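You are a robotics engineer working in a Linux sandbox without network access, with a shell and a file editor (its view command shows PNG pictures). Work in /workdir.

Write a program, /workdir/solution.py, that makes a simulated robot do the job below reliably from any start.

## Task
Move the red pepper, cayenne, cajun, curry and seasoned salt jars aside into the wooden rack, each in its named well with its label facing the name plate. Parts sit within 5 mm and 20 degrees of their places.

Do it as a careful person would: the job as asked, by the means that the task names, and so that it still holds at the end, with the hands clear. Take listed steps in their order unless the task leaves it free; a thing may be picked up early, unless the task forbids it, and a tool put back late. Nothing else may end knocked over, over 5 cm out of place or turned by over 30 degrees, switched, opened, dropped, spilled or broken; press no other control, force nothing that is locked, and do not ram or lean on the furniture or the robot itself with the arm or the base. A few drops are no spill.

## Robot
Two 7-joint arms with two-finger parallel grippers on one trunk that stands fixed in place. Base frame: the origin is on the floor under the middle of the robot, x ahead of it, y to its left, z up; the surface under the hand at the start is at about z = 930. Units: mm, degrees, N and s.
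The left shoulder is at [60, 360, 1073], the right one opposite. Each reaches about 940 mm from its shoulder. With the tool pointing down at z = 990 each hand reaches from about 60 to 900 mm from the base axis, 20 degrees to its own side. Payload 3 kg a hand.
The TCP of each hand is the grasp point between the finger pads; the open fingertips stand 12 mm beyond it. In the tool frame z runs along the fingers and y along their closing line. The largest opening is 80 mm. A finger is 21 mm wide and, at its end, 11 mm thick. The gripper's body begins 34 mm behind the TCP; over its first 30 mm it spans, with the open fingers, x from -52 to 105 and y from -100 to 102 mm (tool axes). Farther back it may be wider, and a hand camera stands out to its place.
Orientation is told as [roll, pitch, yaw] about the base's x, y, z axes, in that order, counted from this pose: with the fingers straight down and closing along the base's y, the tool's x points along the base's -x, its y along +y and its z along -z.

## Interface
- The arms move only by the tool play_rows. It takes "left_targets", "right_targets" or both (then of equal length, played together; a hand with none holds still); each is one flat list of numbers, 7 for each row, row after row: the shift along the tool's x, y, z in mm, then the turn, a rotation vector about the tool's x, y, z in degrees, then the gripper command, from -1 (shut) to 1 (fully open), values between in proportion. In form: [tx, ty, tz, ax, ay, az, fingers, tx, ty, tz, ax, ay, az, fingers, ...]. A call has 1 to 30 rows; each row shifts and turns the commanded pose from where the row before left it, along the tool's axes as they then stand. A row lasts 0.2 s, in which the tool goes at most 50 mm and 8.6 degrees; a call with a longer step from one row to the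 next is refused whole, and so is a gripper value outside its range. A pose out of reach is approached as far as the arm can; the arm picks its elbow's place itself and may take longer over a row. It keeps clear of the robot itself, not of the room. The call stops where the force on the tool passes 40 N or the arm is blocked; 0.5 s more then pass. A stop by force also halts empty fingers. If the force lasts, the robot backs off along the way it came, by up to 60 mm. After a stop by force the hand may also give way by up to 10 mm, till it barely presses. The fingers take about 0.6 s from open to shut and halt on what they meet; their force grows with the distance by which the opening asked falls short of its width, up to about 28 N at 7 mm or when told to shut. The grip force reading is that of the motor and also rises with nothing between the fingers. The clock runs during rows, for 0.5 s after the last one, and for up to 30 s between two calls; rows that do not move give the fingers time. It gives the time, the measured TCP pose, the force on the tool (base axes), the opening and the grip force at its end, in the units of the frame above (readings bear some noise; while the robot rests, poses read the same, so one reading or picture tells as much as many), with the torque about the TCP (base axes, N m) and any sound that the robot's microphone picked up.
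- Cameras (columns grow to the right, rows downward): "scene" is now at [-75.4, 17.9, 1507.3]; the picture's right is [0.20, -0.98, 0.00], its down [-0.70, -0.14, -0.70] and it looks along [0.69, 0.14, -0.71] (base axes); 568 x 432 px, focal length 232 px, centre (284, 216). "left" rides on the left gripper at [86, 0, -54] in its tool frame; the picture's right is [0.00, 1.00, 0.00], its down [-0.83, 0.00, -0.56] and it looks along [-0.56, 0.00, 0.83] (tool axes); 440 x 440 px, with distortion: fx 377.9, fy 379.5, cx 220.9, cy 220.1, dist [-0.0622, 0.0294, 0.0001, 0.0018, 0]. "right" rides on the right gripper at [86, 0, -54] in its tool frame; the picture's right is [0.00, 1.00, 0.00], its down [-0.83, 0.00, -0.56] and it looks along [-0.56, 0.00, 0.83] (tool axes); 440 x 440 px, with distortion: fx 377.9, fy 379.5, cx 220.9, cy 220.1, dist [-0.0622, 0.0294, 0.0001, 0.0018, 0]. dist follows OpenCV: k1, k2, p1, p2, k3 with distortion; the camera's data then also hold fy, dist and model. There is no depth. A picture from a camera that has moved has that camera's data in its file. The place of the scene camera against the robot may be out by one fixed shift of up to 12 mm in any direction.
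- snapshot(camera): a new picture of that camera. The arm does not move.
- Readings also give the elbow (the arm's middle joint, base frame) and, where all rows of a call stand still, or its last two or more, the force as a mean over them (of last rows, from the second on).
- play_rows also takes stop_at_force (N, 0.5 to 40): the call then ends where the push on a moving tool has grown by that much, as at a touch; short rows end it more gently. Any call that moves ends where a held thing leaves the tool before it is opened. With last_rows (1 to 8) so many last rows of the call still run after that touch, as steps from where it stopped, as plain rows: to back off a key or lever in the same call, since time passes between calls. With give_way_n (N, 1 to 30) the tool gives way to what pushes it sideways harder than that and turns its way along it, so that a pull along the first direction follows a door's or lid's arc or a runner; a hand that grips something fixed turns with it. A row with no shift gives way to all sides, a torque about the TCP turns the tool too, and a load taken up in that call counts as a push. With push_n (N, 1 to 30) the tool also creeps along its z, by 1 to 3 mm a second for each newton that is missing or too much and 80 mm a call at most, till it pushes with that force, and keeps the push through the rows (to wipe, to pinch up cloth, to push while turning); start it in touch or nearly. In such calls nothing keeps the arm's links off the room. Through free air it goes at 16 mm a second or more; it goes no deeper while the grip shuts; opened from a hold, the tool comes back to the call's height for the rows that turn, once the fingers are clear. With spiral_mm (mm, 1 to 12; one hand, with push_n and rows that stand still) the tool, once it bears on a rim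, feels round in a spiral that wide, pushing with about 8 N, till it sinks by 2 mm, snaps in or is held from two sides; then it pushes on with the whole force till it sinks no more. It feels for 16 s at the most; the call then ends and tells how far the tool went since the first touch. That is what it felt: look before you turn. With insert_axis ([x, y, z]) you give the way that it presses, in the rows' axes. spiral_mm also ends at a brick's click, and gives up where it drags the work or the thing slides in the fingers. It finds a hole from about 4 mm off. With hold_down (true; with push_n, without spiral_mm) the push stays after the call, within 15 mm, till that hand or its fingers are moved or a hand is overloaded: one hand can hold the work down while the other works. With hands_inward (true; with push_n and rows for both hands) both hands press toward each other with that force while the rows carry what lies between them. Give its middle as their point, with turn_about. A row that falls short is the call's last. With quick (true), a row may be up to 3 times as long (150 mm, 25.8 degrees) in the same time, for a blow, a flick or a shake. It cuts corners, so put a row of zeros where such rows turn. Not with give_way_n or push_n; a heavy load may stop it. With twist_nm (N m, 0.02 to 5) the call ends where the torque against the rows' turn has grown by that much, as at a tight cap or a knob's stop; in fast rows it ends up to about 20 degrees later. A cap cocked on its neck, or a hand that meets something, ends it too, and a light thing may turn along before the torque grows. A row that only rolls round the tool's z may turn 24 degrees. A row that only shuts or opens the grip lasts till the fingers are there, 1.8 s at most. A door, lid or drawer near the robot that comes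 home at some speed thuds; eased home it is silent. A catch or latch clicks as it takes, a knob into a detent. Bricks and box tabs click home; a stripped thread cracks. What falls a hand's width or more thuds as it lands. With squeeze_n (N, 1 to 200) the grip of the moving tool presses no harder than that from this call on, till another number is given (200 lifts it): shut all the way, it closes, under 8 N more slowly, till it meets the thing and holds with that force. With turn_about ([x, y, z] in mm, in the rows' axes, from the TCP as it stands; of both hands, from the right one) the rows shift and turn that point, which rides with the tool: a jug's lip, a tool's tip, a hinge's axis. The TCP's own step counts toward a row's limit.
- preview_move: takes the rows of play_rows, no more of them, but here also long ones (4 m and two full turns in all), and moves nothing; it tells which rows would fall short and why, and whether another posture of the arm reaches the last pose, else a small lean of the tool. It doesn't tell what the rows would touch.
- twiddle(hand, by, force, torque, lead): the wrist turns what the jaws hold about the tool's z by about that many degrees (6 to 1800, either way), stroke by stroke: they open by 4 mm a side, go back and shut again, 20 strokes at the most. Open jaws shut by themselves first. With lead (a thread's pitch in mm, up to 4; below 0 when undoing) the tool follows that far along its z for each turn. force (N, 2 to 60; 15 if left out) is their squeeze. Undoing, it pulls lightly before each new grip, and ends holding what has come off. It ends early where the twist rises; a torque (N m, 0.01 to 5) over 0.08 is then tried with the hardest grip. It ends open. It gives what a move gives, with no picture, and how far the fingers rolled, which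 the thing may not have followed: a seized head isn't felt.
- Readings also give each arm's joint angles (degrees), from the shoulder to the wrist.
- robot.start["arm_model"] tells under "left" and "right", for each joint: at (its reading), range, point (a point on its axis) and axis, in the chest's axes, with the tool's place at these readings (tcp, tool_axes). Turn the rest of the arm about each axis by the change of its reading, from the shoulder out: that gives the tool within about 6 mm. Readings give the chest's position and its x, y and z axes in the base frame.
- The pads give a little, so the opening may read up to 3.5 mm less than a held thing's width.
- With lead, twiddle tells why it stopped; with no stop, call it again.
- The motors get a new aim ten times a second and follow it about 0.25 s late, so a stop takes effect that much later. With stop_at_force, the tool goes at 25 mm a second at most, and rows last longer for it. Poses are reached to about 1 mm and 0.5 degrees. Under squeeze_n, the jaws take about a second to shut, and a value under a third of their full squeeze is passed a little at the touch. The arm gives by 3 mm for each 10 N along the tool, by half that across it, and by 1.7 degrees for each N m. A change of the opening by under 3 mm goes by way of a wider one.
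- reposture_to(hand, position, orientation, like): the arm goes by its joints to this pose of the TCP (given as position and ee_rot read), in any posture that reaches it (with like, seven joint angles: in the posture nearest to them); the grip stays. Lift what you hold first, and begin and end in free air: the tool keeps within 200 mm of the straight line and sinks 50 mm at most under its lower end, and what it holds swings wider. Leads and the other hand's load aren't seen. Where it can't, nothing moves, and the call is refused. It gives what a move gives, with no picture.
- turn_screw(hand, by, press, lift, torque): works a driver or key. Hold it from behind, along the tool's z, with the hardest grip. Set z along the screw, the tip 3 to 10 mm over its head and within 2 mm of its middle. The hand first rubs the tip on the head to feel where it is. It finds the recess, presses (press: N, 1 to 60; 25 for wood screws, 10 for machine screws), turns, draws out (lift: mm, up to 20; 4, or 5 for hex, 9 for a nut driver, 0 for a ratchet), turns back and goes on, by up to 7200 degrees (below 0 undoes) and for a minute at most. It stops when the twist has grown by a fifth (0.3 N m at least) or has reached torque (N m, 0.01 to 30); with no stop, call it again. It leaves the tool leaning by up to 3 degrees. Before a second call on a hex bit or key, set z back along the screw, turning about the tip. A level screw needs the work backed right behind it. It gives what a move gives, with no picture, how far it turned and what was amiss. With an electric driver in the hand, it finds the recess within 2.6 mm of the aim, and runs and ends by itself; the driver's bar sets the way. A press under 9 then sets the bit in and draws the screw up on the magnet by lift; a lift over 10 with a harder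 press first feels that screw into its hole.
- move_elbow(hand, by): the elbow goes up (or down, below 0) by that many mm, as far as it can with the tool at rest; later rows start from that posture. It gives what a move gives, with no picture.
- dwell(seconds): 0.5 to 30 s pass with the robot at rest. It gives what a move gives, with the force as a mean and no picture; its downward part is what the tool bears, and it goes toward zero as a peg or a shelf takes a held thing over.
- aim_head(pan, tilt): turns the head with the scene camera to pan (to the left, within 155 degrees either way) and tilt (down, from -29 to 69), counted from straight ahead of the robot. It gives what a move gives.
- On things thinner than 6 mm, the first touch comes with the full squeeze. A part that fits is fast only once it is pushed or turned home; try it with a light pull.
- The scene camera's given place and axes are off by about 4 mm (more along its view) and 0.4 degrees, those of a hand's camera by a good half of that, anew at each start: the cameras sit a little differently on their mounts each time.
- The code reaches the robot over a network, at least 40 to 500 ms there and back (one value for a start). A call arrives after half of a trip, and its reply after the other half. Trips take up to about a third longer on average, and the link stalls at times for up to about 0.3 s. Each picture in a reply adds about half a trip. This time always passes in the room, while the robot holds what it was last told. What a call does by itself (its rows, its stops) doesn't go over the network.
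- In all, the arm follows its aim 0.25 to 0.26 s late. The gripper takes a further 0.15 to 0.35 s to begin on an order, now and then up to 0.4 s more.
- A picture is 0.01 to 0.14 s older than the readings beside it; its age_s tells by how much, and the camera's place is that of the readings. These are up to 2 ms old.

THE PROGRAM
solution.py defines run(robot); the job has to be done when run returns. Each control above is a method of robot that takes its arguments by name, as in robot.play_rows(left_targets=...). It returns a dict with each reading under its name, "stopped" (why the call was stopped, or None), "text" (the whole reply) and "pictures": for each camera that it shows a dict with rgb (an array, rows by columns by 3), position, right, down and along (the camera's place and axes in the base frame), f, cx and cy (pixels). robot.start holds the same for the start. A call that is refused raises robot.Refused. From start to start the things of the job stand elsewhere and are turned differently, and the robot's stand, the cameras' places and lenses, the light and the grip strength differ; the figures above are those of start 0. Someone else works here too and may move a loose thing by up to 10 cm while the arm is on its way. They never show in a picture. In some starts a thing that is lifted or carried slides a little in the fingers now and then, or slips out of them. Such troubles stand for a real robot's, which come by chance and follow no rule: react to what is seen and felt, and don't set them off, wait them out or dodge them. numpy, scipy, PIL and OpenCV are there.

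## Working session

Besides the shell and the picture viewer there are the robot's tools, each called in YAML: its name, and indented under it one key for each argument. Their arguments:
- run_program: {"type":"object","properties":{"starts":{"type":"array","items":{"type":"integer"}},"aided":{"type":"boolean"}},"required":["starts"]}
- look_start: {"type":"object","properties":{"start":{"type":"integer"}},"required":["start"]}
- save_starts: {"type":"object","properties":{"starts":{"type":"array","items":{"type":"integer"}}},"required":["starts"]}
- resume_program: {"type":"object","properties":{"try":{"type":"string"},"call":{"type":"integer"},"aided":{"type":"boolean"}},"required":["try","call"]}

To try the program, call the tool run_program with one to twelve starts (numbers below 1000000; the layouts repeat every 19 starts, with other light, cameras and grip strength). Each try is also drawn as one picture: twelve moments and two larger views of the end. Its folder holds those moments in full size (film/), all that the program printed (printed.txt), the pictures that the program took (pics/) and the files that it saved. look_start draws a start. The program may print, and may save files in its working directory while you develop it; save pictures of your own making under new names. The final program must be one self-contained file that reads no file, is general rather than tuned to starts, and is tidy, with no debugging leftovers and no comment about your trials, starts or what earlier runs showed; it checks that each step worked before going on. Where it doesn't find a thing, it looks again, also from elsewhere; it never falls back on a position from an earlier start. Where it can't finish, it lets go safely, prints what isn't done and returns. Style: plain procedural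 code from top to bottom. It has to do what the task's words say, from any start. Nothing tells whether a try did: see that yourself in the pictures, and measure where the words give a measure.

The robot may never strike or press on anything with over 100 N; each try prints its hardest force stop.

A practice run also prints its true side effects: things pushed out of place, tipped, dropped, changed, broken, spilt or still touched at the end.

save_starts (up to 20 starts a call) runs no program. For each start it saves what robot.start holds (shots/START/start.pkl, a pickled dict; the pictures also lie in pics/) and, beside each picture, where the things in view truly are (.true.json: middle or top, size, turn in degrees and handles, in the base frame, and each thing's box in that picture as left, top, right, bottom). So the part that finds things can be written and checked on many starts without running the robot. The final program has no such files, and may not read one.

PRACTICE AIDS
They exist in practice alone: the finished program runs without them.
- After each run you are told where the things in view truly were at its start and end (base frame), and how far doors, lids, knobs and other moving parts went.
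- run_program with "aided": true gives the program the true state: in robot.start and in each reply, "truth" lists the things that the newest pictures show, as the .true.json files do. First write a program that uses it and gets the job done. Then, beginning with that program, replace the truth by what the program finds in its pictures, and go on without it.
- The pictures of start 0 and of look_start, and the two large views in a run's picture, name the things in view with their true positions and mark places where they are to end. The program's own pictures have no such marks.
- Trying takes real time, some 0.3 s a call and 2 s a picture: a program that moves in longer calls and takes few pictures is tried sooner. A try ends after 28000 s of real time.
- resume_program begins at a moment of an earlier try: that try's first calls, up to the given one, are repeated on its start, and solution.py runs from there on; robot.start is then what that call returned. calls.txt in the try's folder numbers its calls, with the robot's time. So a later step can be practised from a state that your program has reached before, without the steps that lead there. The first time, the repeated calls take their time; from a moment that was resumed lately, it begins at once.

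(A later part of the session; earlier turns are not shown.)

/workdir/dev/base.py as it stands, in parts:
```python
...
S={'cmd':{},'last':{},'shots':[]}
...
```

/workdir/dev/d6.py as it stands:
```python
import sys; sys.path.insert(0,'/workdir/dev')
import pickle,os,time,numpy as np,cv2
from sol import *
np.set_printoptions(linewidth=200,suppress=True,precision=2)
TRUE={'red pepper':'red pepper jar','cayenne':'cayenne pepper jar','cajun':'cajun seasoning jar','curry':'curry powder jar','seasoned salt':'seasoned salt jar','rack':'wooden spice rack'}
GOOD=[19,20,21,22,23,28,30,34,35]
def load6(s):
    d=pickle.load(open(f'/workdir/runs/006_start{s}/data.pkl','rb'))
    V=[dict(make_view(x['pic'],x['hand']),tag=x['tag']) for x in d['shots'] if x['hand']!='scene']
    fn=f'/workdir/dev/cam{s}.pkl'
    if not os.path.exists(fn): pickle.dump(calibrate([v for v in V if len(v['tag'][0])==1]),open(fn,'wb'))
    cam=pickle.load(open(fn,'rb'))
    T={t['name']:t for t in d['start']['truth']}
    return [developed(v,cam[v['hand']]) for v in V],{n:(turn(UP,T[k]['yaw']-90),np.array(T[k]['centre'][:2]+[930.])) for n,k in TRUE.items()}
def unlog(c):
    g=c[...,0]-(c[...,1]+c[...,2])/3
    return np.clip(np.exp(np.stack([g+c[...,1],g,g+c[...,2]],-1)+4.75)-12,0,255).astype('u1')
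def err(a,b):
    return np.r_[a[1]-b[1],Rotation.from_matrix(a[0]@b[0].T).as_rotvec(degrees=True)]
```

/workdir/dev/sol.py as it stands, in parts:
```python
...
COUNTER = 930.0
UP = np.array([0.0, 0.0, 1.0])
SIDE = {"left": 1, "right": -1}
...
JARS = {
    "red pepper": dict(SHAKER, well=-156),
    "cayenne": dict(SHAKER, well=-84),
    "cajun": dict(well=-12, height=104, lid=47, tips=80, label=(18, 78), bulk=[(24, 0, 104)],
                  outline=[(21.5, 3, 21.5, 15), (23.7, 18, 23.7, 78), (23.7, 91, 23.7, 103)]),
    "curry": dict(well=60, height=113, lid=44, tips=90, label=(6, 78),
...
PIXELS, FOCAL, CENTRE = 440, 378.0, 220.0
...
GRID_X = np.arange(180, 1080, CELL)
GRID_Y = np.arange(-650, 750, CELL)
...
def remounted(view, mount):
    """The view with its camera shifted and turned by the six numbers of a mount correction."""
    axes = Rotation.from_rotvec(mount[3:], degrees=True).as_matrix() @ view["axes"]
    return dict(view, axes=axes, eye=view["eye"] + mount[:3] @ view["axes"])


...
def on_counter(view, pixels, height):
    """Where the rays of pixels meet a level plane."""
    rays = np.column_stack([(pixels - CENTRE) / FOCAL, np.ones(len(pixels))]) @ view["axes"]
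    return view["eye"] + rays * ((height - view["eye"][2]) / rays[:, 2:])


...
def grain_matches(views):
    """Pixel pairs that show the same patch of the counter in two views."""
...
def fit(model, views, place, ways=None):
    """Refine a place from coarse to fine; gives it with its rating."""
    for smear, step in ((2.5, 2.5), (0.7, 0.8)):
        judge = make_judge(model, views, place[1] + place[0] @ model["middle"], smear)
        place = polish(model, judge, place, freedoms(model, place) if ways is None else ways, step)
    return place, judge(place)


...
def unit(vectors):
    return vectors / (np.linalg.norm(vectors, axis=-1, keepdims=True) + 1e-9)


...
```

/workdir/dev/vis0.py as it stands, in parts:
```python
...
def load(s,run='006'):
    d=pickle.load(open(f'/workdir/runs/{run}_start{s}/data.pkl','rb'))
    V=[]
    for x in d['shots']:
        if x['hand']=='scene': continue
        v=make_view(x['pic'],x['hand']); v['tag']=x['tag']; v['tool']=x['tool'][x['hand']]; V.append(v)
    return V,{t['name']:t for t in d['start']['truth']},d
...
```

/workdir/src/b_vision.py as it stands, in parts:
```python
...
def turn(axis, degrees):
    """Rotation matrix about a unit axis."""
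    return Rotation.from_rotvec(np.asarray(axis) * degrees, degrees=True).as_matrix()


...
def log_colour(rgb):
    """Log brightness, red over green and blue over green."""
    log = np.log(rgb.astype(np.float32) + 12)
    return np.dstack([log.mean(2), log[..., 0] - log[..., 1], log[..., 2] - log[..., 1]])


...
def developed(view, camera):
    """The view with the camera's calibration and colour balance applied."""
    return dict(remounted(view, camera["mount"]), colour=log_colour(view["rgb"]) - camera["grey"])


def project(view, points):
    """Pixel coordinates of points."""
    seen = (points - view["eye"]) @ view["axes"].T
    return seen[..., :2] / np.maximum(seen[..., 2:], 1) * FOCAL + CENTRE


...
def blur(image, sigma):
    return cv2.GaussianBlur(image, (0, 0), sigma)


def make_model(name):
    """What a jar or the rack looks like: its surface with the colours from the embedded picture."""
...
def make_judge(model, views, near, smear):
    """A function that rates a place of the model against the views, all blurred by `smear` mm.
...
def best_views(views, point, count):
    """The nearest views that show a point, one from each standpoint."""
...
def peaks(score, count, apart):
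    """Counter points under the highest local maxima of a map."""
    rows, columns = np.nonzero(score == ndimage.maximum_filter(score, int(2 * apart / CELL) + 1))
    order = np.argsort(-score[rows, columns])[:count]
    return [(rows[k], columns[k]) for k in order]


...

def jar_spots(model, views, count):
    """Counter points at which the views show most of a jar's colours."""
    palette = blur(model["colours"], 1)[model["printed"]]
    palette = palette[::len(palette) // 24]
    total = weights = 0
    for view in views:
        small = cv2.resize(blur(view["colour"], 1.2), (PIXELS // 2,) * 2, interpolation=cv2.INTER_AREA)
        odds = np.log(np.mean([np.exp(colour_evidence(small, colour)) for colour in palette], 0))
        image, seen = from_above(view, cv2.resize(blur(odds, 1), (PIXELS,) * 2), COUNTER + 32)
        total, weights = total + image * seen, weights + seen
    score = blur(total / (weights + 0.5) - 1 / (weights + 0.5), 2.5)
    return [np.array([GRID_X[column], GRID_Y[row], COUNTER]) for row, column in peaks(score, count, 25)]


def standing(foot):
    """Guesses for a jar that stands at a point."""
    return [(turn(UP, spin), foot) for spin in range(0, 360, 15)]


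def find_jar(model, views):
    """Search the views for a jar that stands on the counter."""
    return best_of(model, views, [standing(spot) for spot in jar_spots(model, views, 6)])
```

run_program:
  starts: [38,39]
  aided: true

```text
start 38: the program ran to its end; ended at 125 s after 61 calls; force stops 0; side effects: none; picture: runs/008_start38/film.png
truly, at the start (base frame, mm): wooden spice rack middle [370.0, 195.0, 943.0], turned 73.0 degrees; red pepper jar middle [530.0, 147.0, 982.0], turned 158.0 degrees; cayenne pepper jar middle [572.0, 315.0, 982.0], turned -66.0 degrees; cajun seasoning jar middle [653.0, 139.0, 980.0], turned 55.0 degrees; curry powder jar middle [686.0, -2.0, 985.0], turned 88.0 degrees; seasoned salt jar middle [623.0, -119.0, 965.0], turned -75.0 degrees; cayenne pepper jar lid middle [572.0, 315.0, 1029.0], turned -66.0 degrees; curry powder jar lid middle [686.0, -2.0, 1036.0], turned 88.0 degrees; balsamic vinegar bottle cap middle [786.0, 45.0, 1187.0], turned -93.0 degrees; seasoned salt jar cap middle [623.0, -119.0, 998.0], turned -75.0 degrees; dijon mustard bottle cap middle [728.0, -116.0, 1045.0], turned -89.0 degrees; stone ground mustard bottle cap middle [726.0, -190.0, 1086.0], turned -92.0 degrees; white wine vinegar bottle cap middle [791.0, 109.0, 1188.0], turned -85.0 degrees; red pepper jar lid middle [530.0, 147.0, 1029.0], turned 158.0 degrees; cajun seasoning jar lid middle [653.0, 139.0, 1027.0], turned 55.0 degrees; dijon mustard bottle middle [728.0, -116.0, 991.0], turned -89.0 degrees
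truly, at the end (base frame, mm): wooden spice rack middle [370.0, 195.0, 943.0], turned 73.0 degrees; red pepper jar middle [530.0, 147.0, 982.0], turned 158.0 degrees; cayenne pepper jar middle [572.0, 315.0, 982.0], turned -66.0 degrees; cajun seasoning jar middle [653.0, 139.0, 980.0], turned 55.0 degrees; curry powder jar middle [686.0, -2.0, 985.0], turned 88.0 degrees; seasoned salt jar middle [623.0, -119.0, 965.0], turned -75.0 degrees; cayenne pepper jar lid middle [572.0, 315.0, 1029.0], turned -66.0 degrees; curry powder jar lid middle [686.0, -2.0, 1036.0], turned 88.0 degrees; balsamic vinegar bottle cap middle [786.0, 45.0, 1187.0], turned -93.0 degrees; seasoned salt jar cap middle [623.0, -119.0, 998.0], turned -75.0 degrees; dijon mustard bottle cap middle [728.0, -116.0, 1045.0], turned -89.0 degrees; stone ground mustard bottle cap middle [726.0, -190.0, 1086.0], turned -92.0 degrees; white wine vinegar bottle cap middle [791.0, 109.0, 1188.0], turned -85.0 degrees; red pepper jar lid middle [530.0, 147.0, 1029.0], turned 158.0 degrees; cajun seasoning jar lid middle [653.0, 139.0, 1027.0], turned 55.0 degrees; dijon mustard bottle middle [728.0, -116.0, 991.0], turned -89.0 degrees

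start 39: the program ran to its end; ended at 129 s after 61 calls; force stops 0; side effects: none; picture: runs/008_start39/film.png
truly, at the start (base frame, mm): wooden spice rack middle [479.0, 318.0, 943.0], turned 47.0 degrees; red pepper jar middle [687.0, -263.0, 982.0], turned -37.0 degrees; cayenne pepper jar middle [652.0, 45.0, 982.0], turned 44.0 degrees; cajun seasoning jar middle [833.0, -453.0, 980.0], turned -87.0 degrees; curry powder jar middle [737.0, -389.0, 985.0], turned 165.0 degrees; seasoned salt jar middle [452.0, -40.0, 965.0], turned -46.0 degrees; red pepper jar lid middle [687.0, -263.0, 1029.0], turned -37.0 degrees; seasoned salt jar cap middle [452.0, -40.0, 998.0], turned -46.0 degrees; dijon mustard bottle cap middle [778.0, -216.0, 1045.0], turned -89.0 degrees; stone ground mustard bottle cap middle [776.0, -290.0, 1086.0], turned -92.0 degrees; cayenne pepper jar lid middle [652.0, 45.0, 1029.0], turned 44.0 degrees; dijon mustard bottle middle [778.0, -216.0, 991.0], turned -89.0 degrees; stone ground mustard bottle middle [776.0, -290.0, 1011.0], turned -92.0 degrees; curry powder jar lid middle [737.0, -389.0, 1036.0], turned 165.0 degrees; balsamic vinegar bottle cap middle [836.0, -55.0, 1187.0], turned -93.0 degrees; butter block middle [801.0, 159.0, 986.0], turned -91.0 degrees
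truly, at the end (base frame, mm): wooden spice rack middle [479.0, 318.0, 943.0], turned 47.0 degrees; red pepper jar middle [687.0, -263.0, 982.0], turned -37.0 degrees; cayenne pepper jar middle [652.0, 45.0, 982.0], turned 44.0 degrees; cajun seasoning jar middle [833.0, -453.0, 980.0], turned -87.0 degrees; curry powder jar middle [737.0, -389.0, 985.0], turned 165.0 degrees; seasoned salt jar middle [452.0, -40.0, 965.0], turned -46.0 degrees; red pepper jar lid middle [687.0, -263.0, 1029.0], turned -37.0 degrees; seasoned salt jar cap middle [452.0, -40.0, 998.0], turned -46.0 degrees; dijon mustard bottle cap middle [778.0, -216.0, 1045.0], turned -89.0 degrees; stone ground mustard bottle cap middle [776.0, -290.0, 1086.0], turned -92.0 degrees; cayenne pepper jar lid middle [652.0, 45.0, 1029.0], turned 44.0 degrees; dijon mustard bottle middle [778.0, -216.0, 991.0], turned -89.0 degrees; stone ground mustard bottle middle [776.0, -290.0, 1011.0], turned -92.0 degrees; curry powder jar lid middle [737.0, -389.0, 1036.0], turned 165.0 degrees; balsamic vinegar bottle cap middle [836.0, -55.0, 1187.0], turned -93.0 degrees; white wine vinegar bottle cap middle [841.0, 9.0, 1188.0], turned -85.0 degrees
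```

```bash
cd /workdir; python3 - <<'E'
import pickle,numpy as np
np.set_printoptions(precision=1,suppress=True,linewidth=200)
for s in (38,39):
    o=pickle.load(open(f'runs/008_start{s}/out.pkl','rb'))
    for k,E in o.items():
        print(s,k,'mean',E.mean(0),'sd',E.std(0).round(2).tolist())
        if s==38: print(E[:,[0,1,3]].T)
E
```

```text
38 tiny mean [ 0.4  0.   0.4 -0.1 -0.   0.2] sd [0.18, 0.03, 0.06, 0.0, 0.0, 0.0]
[[ 0.7  0.6  0.2  0.5  0.2  0.5  0.2  0.5  0.2  0.5]
 [ 0.1  0.   0.   0.   0.   0.   0.   0.   0.   0. ]
 [-0.1 -0.1 -0.1 -0.1 -0.1 -0.1 -0.1 -0.1 -0.1 -0.1]]
38 z12 mean [ 0.1  0.   0.2 -0.1 -0.   0.2] sd [0.33, 0.15, 0.35, 0.0, 0.0, 0.0]
[[ 0.   0.3 -0.5 -0.2  0.5  0.7  0.   0.1 -0.2  0. ]
 [ 0.1  0.  -0.1 -0.2  0.2  0.2  0.  -0.2  0.2  0.1]
 [-0.1 -0.1 -0.1 -0.1 -0.1 -0.1 -0.1 -0.1 -0.1 -0.1]]
38 z12g mean [-0.  -0.   0.3 -0.1 -0.   0.2] sd [0.12, 0.16, 0.29, 0.0, 0.0, 0.0]
[[ 0.   0.1 -0.1  0.  -0.2  0.2  0.  -0.1 -0.2  0. ]
 [ 0.1  0.1  0.1 -0.1  0.2 -0.2  0.1 -0.3 -0.1 -0.2]
 [-0.1 -0.1 -0.1 -0.1 -0.1 -0.1 -0.1 -0.1 -0.1 -0.1]]
38 x60 mean [ 0.2  0.2  0.1 -0.1 -0.   0.2] sd [0.47, 0.43, 0.5, 0.0, 0.0, 0.0]
[[-0.1 -0.3 -0.3  0.2  0.7  0.3  1.2 -0.3  0.2  0.5]
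 [ 0.1 -0.2  1.   0.8  0.2  0.6 -0.3 -0.3  0.1  0.1]
 [-0.1 -0.1 -0.1 -0.1 -0.1 -0.1 -0.1 -0.1 -0.1 -0.1]]
38 x60s8 mean [ 0.5  0.1  0.2 -0.1 -0.   0.2] sd [0.31, 0.37, 0.43, 0.0, 0.0, 0.0]
[[ 0.6  0.7  0.6  0.2  0.9  0.   0.1  0.5  1.   0.4]
 [ 0.1 -0.3 -0.2 -0.5  0.5  0.4  0.   0.   0.1  0.8]
 [-0.1 -0.1 -0.1 -0.1 -0.1 -0.1 -0.1 -0.1 -0.1 -0.1]]
38 zero mean [ 0.4  0.8  0.6 -0.1 -0.   0.2] sd [0.0, 0.0, 0.0, 0.0, 0.0, 0.0]
[[ 0.4  0.4  0.4  0.4  0.4  0.4  0.4  0.4  0.4  0.4]
 [ 0.8  0.8  0.8  0.8  0.8  0.8  0.8  0.8  0.8  0.8]
 [-0.1 -0.1 -0.1 -0.1 -0.1 -0.1 -0.1 -0.1 -0.1 -0.1]]
39 tiny mean [-0.5  0.4  0.  -0.2 -0.1 -0.2] sd [0.45, 0.06, 0.55, 0.0, 0.0, 0.0]
39 z12 mean [-0.1  0.4 -0.2 -0.2 -0.1 -0.2] sd [0.51, 0.39, 0.49, 0.0, 0.0, 0.0]
39 z12g mean [-0.4  0.1 -0.1 -0.2 -0.1 -0.2] sd [0.3, 0.46, 0.49, 0.0, 0.0, 0.03]
39 x60 mean [-0.3  0.3  0.5 -0.2 -0.1 -0.2] sd [0.65, 0.65, 0.95, 0.0, 0.0, 0.05]
39 x60s8 mean [-0.4 -0.1 -0.1 -0.2 -0.1 -0.2] sd [0.88, 0.41, 0.6, 0.0, 0.0, 0.05]
39 zero mean [-0.5 -0.3 -0.7 -0.2 -0.1 -0.2] sd [0.0, 0.0, 0.0, 0.0, 0.0, 0.0]
```

```bash
cd /workdir; python3 - <<'E'
p='/workdir/src/b_vision.py'
s=open(p).read()
a=s.index('def jar_spots'); b=s.index('def standing')
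s=s[:a]+'''def colour_bins(colours):
    """Index of each colour in a coarse colour cube."""
    cube = np.clip(np.rint(colours / [0.2, 0.04, 0.04]).astype(int) + 24, 0, 47)
    return cube @ [48 * 48, 48, 1]


def colour_shares(bins, spread):
    counts = np.bincount(bins.ravel(), minlength=48 ** 3).reshape(48, 48, 48) / bins.size
    return ndimage.gaussian_filter(counts, spread).ravel()


def jar_spots(model, views, count, lying=False):
    """Counter points at which the views show a jar's colours, each at its height if the jar stands."""
    x, y = np.meshgrid(GRID_X, GRID_Y)
    cells = np.dstack([x, y, 0 * x + COUNTER])
    bins = [colour_bins(blur(view["colour"], 1)[::2, ::2]) for view in views]
    common = colour_shares(np.array(bins), (1, 0.7, 0.7)) + 1e-5
    radii, heights = np.hypot(*model["points"][:, 0, :2].T), model["points"][:, 0, 2]
    walls = np.flatnonzero(model["normals"][:, 0, 2] < 0.5)
    total = weights = 0
    for band in [np.flatnonzero(model["printed"][:, 0])] if lying else np.array_split(walls, 6):
        shares = colour_shares(colour_bins(blur(model["colours"], 0.7)[band]), 1.5)
        odds = np.log(np.clip(shares / common, 0.2, 15)).astype(np.float32)
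        radius, height = (0, 1.6 * radii.max()) if lying else (np.median(radii[band]), np.median(heights[band]))
        for view, image in zip(views, bins):
            points = cells + radius * unit((view["eye"] - cells) * [1, 1, 0]) + height * UP
            pixels = project(view, points).astype(np.float32)
            seen = cv2.remap(view["free"], pixels, None, cv2.INTER_NEAREST)
            seen = seen * np.minimum(450 / np.linalg.norm(view["eye"] - points, axis=2), 1) ** 4
            total = total + seen * cv2.remap(blur(odds[image], 1), pixels / 2, None, cv2.INTER_LINEAR)
            weights = weights + seen
    prior = 0.3 if lying else 1.8
    return [cells[cell] for cell in peaks(blur((total - 1.6 * prior) / (weights + prior), 2), count, 25)]


'''+s[b:]
s=s.replace("jar_spots(model, views, 6)","jar_spots(model, views, 3)")
open(p,'w').write(s)
E
cat >> dev/d6.py <<'E'
def tplace(T,name):
    t=T.get(TRUE[name])
    if t is None: return None
    return turn(UP,t['yaw']-90),np.array(t['centre'][:2]+[t['foot_top_z'][0]],float)
def loadlog(run):
    L=pickle.load(open(f'/workdir/runs/{run}/log.pkl','rb')); V=[]
    rows,cols=np.indices((PIXELS,PIXELS))
    for v in L['views']:
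        v['free']=((rows<308)|(abs(cols-CENTRE)<1.45*v['arm']['opening'])).astype('u1')
        cam=L['cameras'][v['hand']]
        V.append(developed(v,cam) if v['raw'] else dict(v,colour=log_colour(v['rgb'])-cam['grey']))
    return V,L
E
cat > dev/e1.py <<'E'
from d6 import *
cv2.setNumThreads(1)
M={n:make_model(n) for n in TRUE}
for s in sys.argv[1:]:
    if s.isdigit():
        V,T=load6(int(s)); S=[v for v in V if len(v['tag'][0])==1 and v['tag'][2]==0]
        print(s,[[int(np.linalg.norm(q-T[n][1])) for q in jar_spots(M[n],S,2)] for n in JARS]); continue
    V,L=loadlog(s); S=[v for v in V if v['raw']]; T={n:tplace(S[-1]['truth'],n) for n in TRUE}; S=S[::2]
    for n in TRUE:
        t=time.time(); p=(find_rack if n=='rack' else find_jar)(M[n],S); t=time.time()-t
        rank='' if n=='rack' else [int(np.linalg.norm(q-T[n][1])) for q in jar_spots(M[n],S,3)]
        mid=T[n][1]+M[n]['middle']
        print(s,f'{n:14s} {t:4.1f}',None if p is None else f'{err(p,T[n])[[0,1,5]]} {np.array(make_judge(M[n],best_views(S,mid,3),mid,.7)(p))}',rank,flush=True)
E
cd dev; python3 build.py; export OMP_NUM_THREADS=1 OPENBLAS_NUM_THREADS=1; python3 e1.py 007_start38 007_start39 23 24 27 28 > a.txt & python3 e1.py 007_start40 007_start41 30 32 34 35 > b.txt; wait; cat a.txt b.txt
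```

```text
007_start38 red pepper      3.2 [1.08 0.02 1.94] [1.66 0.67 1.  ] [5, 191, 431]
007_start38 cayenne         2.2 [ 1.36 -0.69 -0.18] [1.87 0.84 1.  ] [3, 281, 479]
007_start38 cajun           2.1 [ 0.96 -0.62 -0.98] [1.31 0.73 1.  ] [4, 245, 255]
007_start38 curry           3.1 None [433, 395, 9]
007_start38 seasoned salt   2.1 [-0.19  0.05 -0.43] [1.66 0.83 1.  ] [8, 310, 447]
007_start38 rack            5.8 [ 0.39  0.27 -0.03] [2.13 0.88 0.82] 
007_start39 red pepper      2.5 [-1.19  1.38  0.22] [1.98 0.85 0.84] [4, 522, 533]
007_start39 cayenne         2.4 [  0.78  -0.8  -58.89] [1.74 0.51 0.99] [3, 292, 273]
007_start39 cajun           1.8 [ 0.25  0.3  -1.06] [1.34 0.8  1.  ] [7, 596, 285]
007_start39 curry           2.7 None [5, 817, 724]
007_start39 seasoned salt   2.4 [-0.56  1.61  0.12] [1.6  0.77 1.  ] [3, 339, 408]
007_start39 rack            7.2 [-0.06  0.16 -0.04] [1.82 0.83 0.89] 
23 [[2, 118], [4, 466], [4, 443], [8, 750], [5, 299]]
24 [[3, 294], [6, 357], [1, 288], [7, 407], [5, 594]]
27 [[2, 457], [5, 351], [5, 290], [8, 342], [9, 145]]
28 [[2, 186], [5, 289], [2, 457], [6, 621], [8, 392]]
007_start40 red pepper      3.1 [0.6  0.64 1.08] [2.04 0.83 1.  ] [1, 255, 395]
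007_start40 cayenne         3.1 [-0.31  1.08 -0.67] [1.68 0.81 1.  ] [5, 324, 211]
007_start40 cajun           2.2 [ 0.91  0.85 -0.27] [1.46 0.84 0.76] [8, 383, 315]
007_start40 curry           2.7 [1.18 0.38 2.98] [1.06 0.78 1.  ] [5, 274, 324]
007_start40 seasoned salt   2.0 [ 0.39  0.18 -0.96] [1.92 0.88 1.  ] [8, 398, 594]
007_start40 rack            5.7 [-0.17  0.71  0.04] [2.24 0.89 0.72] 
007_start41 red pepper      2.3 [-1.07 -2.26 -1.62] [1.71 0.83 1.  ] [5, 339, 516]
007_start41 cayenne         2.0 [-0.25 -1.4  -0.88] [1.75 0.88 1.  ] [5, 366, 198]
007_start41 cajun           2.0 [ 1.16 -1.15  0.16] [1.09 0.64 0.72] [5, 308, 220]
007_start41 curry           2.7 None [6, 748, 773]
007_start41 seasoned salt   2.5 [0.18 0.38 0.09] [1.83 0.9  1.  ] [9, 251, 496]
007_start41 rack            5.7 [-0.02 -1.22 -0.17] [2.03 0.86 0.75] 
30 [[2, 296], [1, 219], [6, 576], [733, 673], [6, 240]]
32 [[5, 162], [8, 157], [3, 251], [10, 718], [9, 289]]
34 [[2, 525], [3, 329], [5, 770], [712, 13], [5, 373]]
35 [[2, 442], [2, 284], [2, 467], [6, 580], [9, 196]]
```

```bash
cd /workdir/dev; cat > e5.py <<'E'
from d6 import *
cv2.setNumThreads(1)
M={n:make_model(n) for n in TRUE}
for s in sys.argv[1:]:
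    V,L=loadlog(s); print(s,{h:c['mount'] for h,c in L['cameras'].items()})
    for v in V:
        T=tplace(v['truth'],'rack')
        if T is None or (v['raw'] and v['n']%4>1): continue
        r=make_judge(M['rack'],[v],T[1],.7)(T)
        if r[2]<.45 or r[1]<.3: continue
        p,r=fit(M['rack'],[v],T)
        print(v['n'],v['hand'][0],v['why'][-1],v['arm']['pose'].round(),err(p,T)[[0,1,5]],np.array(r))
E
export OMP_NUM_THREADS=1 OPENBLAS_NUM_THREADS=1; python3 e5.py 007_start41 > a.txt & python3 e5.py 007_start38 > b.txt; wait; cat a.txt b.txt
```

```text
007_start41 {'left': array([-0.67, -2.94,  0.2 ,  0.04, -0.05,  0.01]), 'right': array([ 1.05,  1.63, -1.29, -0.01, -0.04, -0.12])}
8 l sweep [ 350.  475. 1301.    0.  -10.] [ 0.01 -1.52 -0.21] [2.08 0.83 0.99]
12 l sweep [ 350.  265. 1300.    0.  -10.] [-0.4  -1.28 -0.14] [2.21 0.85 1.  ]
20 l sweep [ 542.  116. 1290.   70.   -0.] [ 0.08 -1.45 -0.25] [1.86 0.82 0.91]
36 l sweep [ 600.  375. 1290.    0.  -10.] [ 0.27 -1.5  -0.16] [2.35 0.93 0.57]
40 l sweep [ 516.  364. 1291.  -70.    5.] [ 0.38 -1.38 -0.19] [1.89 0.86 0.81]
90 r put_down [ 347.  343. 1070.   83.   12.] [-0.23  1.05 -0.17] [1.13 0.59 0.48]
99 r put_down [ 343.  328. 1093.   83.   12.] [ 0.23  0.86 -0.35] [1.11 0.44 0.53]
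101 r look [ 345.  248. 1171.   90.    5.] [-0.33  0.81 -0.16] [1.38 0.67 0.66]
117 l put_down [ 419.  353. 1066. -159.   -0.] [ 0.12 -0.86 -0.14] [0.69 0.53 0.49]
126 l put_down [ 417.  351. 1094. -159.   -0.] [ 0.69 -1.12 -0.47] [0.22 0.54 0.49]
128 l look [ 508.  373. 1170. -165.    5.] [ 0.14 -1.12 -0.29] [0.87 0.63 0.63]
175 l put_down [ 561.  369. 1074. -152.    0.] [ 0.52 -0.48 -0.45] [0.48 0.44 0.69]
182 l put_down [ 559.  368. 1100. -151.    0.] [ 0.37 -0.97 -0.25] [0.78 0.39 0.79]
184 l look [ 641.  414. 1175. -150.    5.] [ 0.5  -0.85 -0.27] [0.63 0.42 1.  ]
007_start38 {'left': array([-0.63, -1.9 , -1.33,  0.14, -0.04, -0.04]), 'right': array([-0.96,  1.46, -1.33,  0.21, -0.19,  0.14])}
12 l sweep [ 350.  265. 1301.    0.  -10.] [ 0.34  0.33 -0.07] [2.22 0.88 0.94]
16 l sweep [ 350.   55. 1300.    0.  -10.] [ 0.08  0.15 -0.01] [2.16 0.89 0.83]
20 l sweep [ 542.  114. 1290.   70.   -0.] [-0.14 -0.08 -0.09] [1.96 0.89 0.59]
40 l sweep [ 518.  365. 1289.  -70.    5.] [ 0.53  0.61 -0.17] [1.15 0.73 0.8 ]
53 r sweep [ 350.  -55. 1301.   -0.  -10.] [-1.79  0.32 -0.05] [2.31 0.88 0.53]
85 r pick_up [ 529.  148. 1085.  127.    0.] [-1.86  0.17 -0.14] [1.79 0.89 0.5 ]
100 r put_down [ 314.   49. 1093.   42.   -0.] [-1.52  0.34 -0.19] [0.63 0.54 0.76]
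103 r look [ 250.  -16. 1170.   45.    5.] [-1.02  0.08 -0.17] [0.76 0.55 0.93]
131 l look [ 246.  119. 1171.    0.    5.] [ 0.51  0.71 -0.21] [1.05 0.51 0.9 ]
150 l put_down [ 355.  186. 1091.   48.    1.] [ 0.64  0.79 -0.22] [0.2  0.38 0.69]
155 r look [ 267.  212. 1169.  -15.    5.] [-1.81  0.59 -0.26] [0.83 0.36 0.96]
```

```bash
cd /workdir/dev; cat > e6.py <<'E'
from d6 import *
cv2.setNumThreads(1)
for s in sys.argv[1:]:
    V,L=loadlog(s); S=[dict(v,free=V[0]['free']) for v in L['views'] if v['raw']][::2]
    Mt=grain_matches(S)
    def mv(v,x,mode):
        v=remounted(v,x[:6]); sh=np.array([60,360*SIDE[v['hand']],1073])
        if mode>1:
            R=Rotation.from_rotvec(x[9:12]*.1,degrees=True).as_matrix(); v=dict(v,axes=v['axes']@R.T,eye=sh+R@(v['eye']-sh))
        return dict(v,eye=v['eye']+x[6:9]*(mode>0))
    for mode in (0,1,2):
        def f(x):
            m=[mv(v,x[:12] if v['hand']=='left' else x[12:],mode) for v in S]
            return np.concatenate([(on_counter(m[i],a,COUNTER)-on_counter(m[j],b,COUNTER))[:,:2].ravel() for i,j,a,b in Mt]+[x*.2])
        r=least_squares(f,np.zeros(24),loss='cauchy',f_scale=.5)
        print(s,mode,len(r.fun),'med %.3f p80 %.3f'%(np.median(abs(r.fun)),np.percentile(abs(r.fun),80)),r.x[:12],r.x[12:])
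E
export OMP_NUM_THREADS=1 OPENBLAS_NUM_THREADS=1; python3 e6.py 007_start41 007_start39 > a.txt & python3 e6.py 007_start38 007_start40 > b.txt; wait; cat a.txt b.txt
```

```text
007_start41 0 9572 med 0.298 p80 0.791 [-0.67 -2.94  0.2   0.04 -0.05  0.01 -0.   -0.    0.    0.    0.   -0.  ] [ 1.05  1.63 -1.29 -0.01 -0.04 -0.12  0.    0.    0.    0.    0.    0.  ]
007_start41 1 9572 med 0.238 p80 0.543 [-0.85 -2.73  0.07  0.04 -0.06  0.02 -0.58  0.89 -0.17  0.    0.   -0.  ] [ 0.85  1.65 -1.56  0.01 -0.07 -0.11  0.58 -0.89 -0.36  0.    0.    0.  ]
007_start41 2 9572 med 0.212 p80 0.489 [-0.25 -2.53  0.05  0.02  0.    0.03 -0.33  0.85 -0.31  0.88 -0.35 -0.12] [ 1.42  1.74 -1.6   0.   -0.01 -0.09  0.33 -0.85 -0.61  1.17 -0.01 -0.34]
007_start39 0 10496 med 0.270 p80 0.788 [-0.42  0.36 -0.91  0.2  -0.2  -0.1   0.   -0.    0.   -0.    0.   -0.  ] [-1.22 -0.78  1.46  0.04  0.2   0.01  0.    0.    0.    0.    0.    0.  ]
007_start39 1 10496 med 0.208 p80 0.479 [-0.47  0.44 -1.03  0.21 -0.19 -0.1  -0.96  0.54 -0.13 -0.   -0.   -0.  ] [-1.26 -0.12  0.67  0.03  0.18  0.03  0.96 -0.54 -1.05  0.    0.    0.  ]
007_start39 2 10496 med 0.189 p80 0.450 [-0.57  0.52 -1.06  0.21 -0.2  -0.1  -1.09  0.2  -0.44 -0.23 -0.2   0.35] [-1.7   0.13  0.68  0.    0.13  0.02  1.09 -0.2  -1.45 -0.91 -0.61 -0.04]
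007_start38 0 8578 med 0.186 p80 0.464 [-0.63 -1.9  -1.33  0.14 -0.04 -0.04  0.    0.   -0.   -0.   -0.   -0.  ] [-0.97  1.46 -1.33  0.21 -0.19  0.14  0.    0.    0.    0.    0.    0.  ]
007_start38 1 8578 med 0.163 p80 0.388 [-0.67 -1.87 -1.21  0.12 -0.05 -0.03 -0.86  0.09  0.26 -0.   -0.   -0.  ] [-1.07  1.64 -1.63  0.22 -0.21  0.15  0.86 -0.09 -0.46  0.    0.    0.  ]
007_start38 2 8578 med 0.162 p80 0.385 [-0.62 -1.93 -1.2   0.13 -0.04 -0.03 -0.46  0.18  0.52  0.08  0.28 -0.7 ] [-1.02  1.55 -1.62  0.23 -0.2   0.15  0.46 -0.18 -0.27  0.07  0.22 -0.52]
007_start40 0 10864 med 0.171 p80 0.465 [ 1.17  0.13 -0.23 -0.13 -0.    0.21  0.   -0.    0.    0.    0.    0.  ] [ 0.72  0.71  1.76 -0.08 -0.08 -0.04  0.    0.    0.    0.    0.    0.  ]
007_start40 1 10864 med 0.163 p80 0.379 [ 1.26 -0.1   0.   -0.11 -0.01  0.23 -0.21 -0.65  0.25  0.   -0.   -0.  ] [ 0.74  0.63  1.82 -0.08 -0.08 -0.04  0.21  0.65  0.05  0.    0.    0.  ]
007_start40 2 10864 med 0.160 p80 0.367 [ 1.   -0.16  0.02 -0.1  -0.04  0.22 -0.19 -0.19  0.3  -0.41  0.1  -0.37] [ 0.77  0.6   1.83 -0.07 -0.07 -0.04  0.19  0.19  0.07  0.13  0.02  0.29]
```

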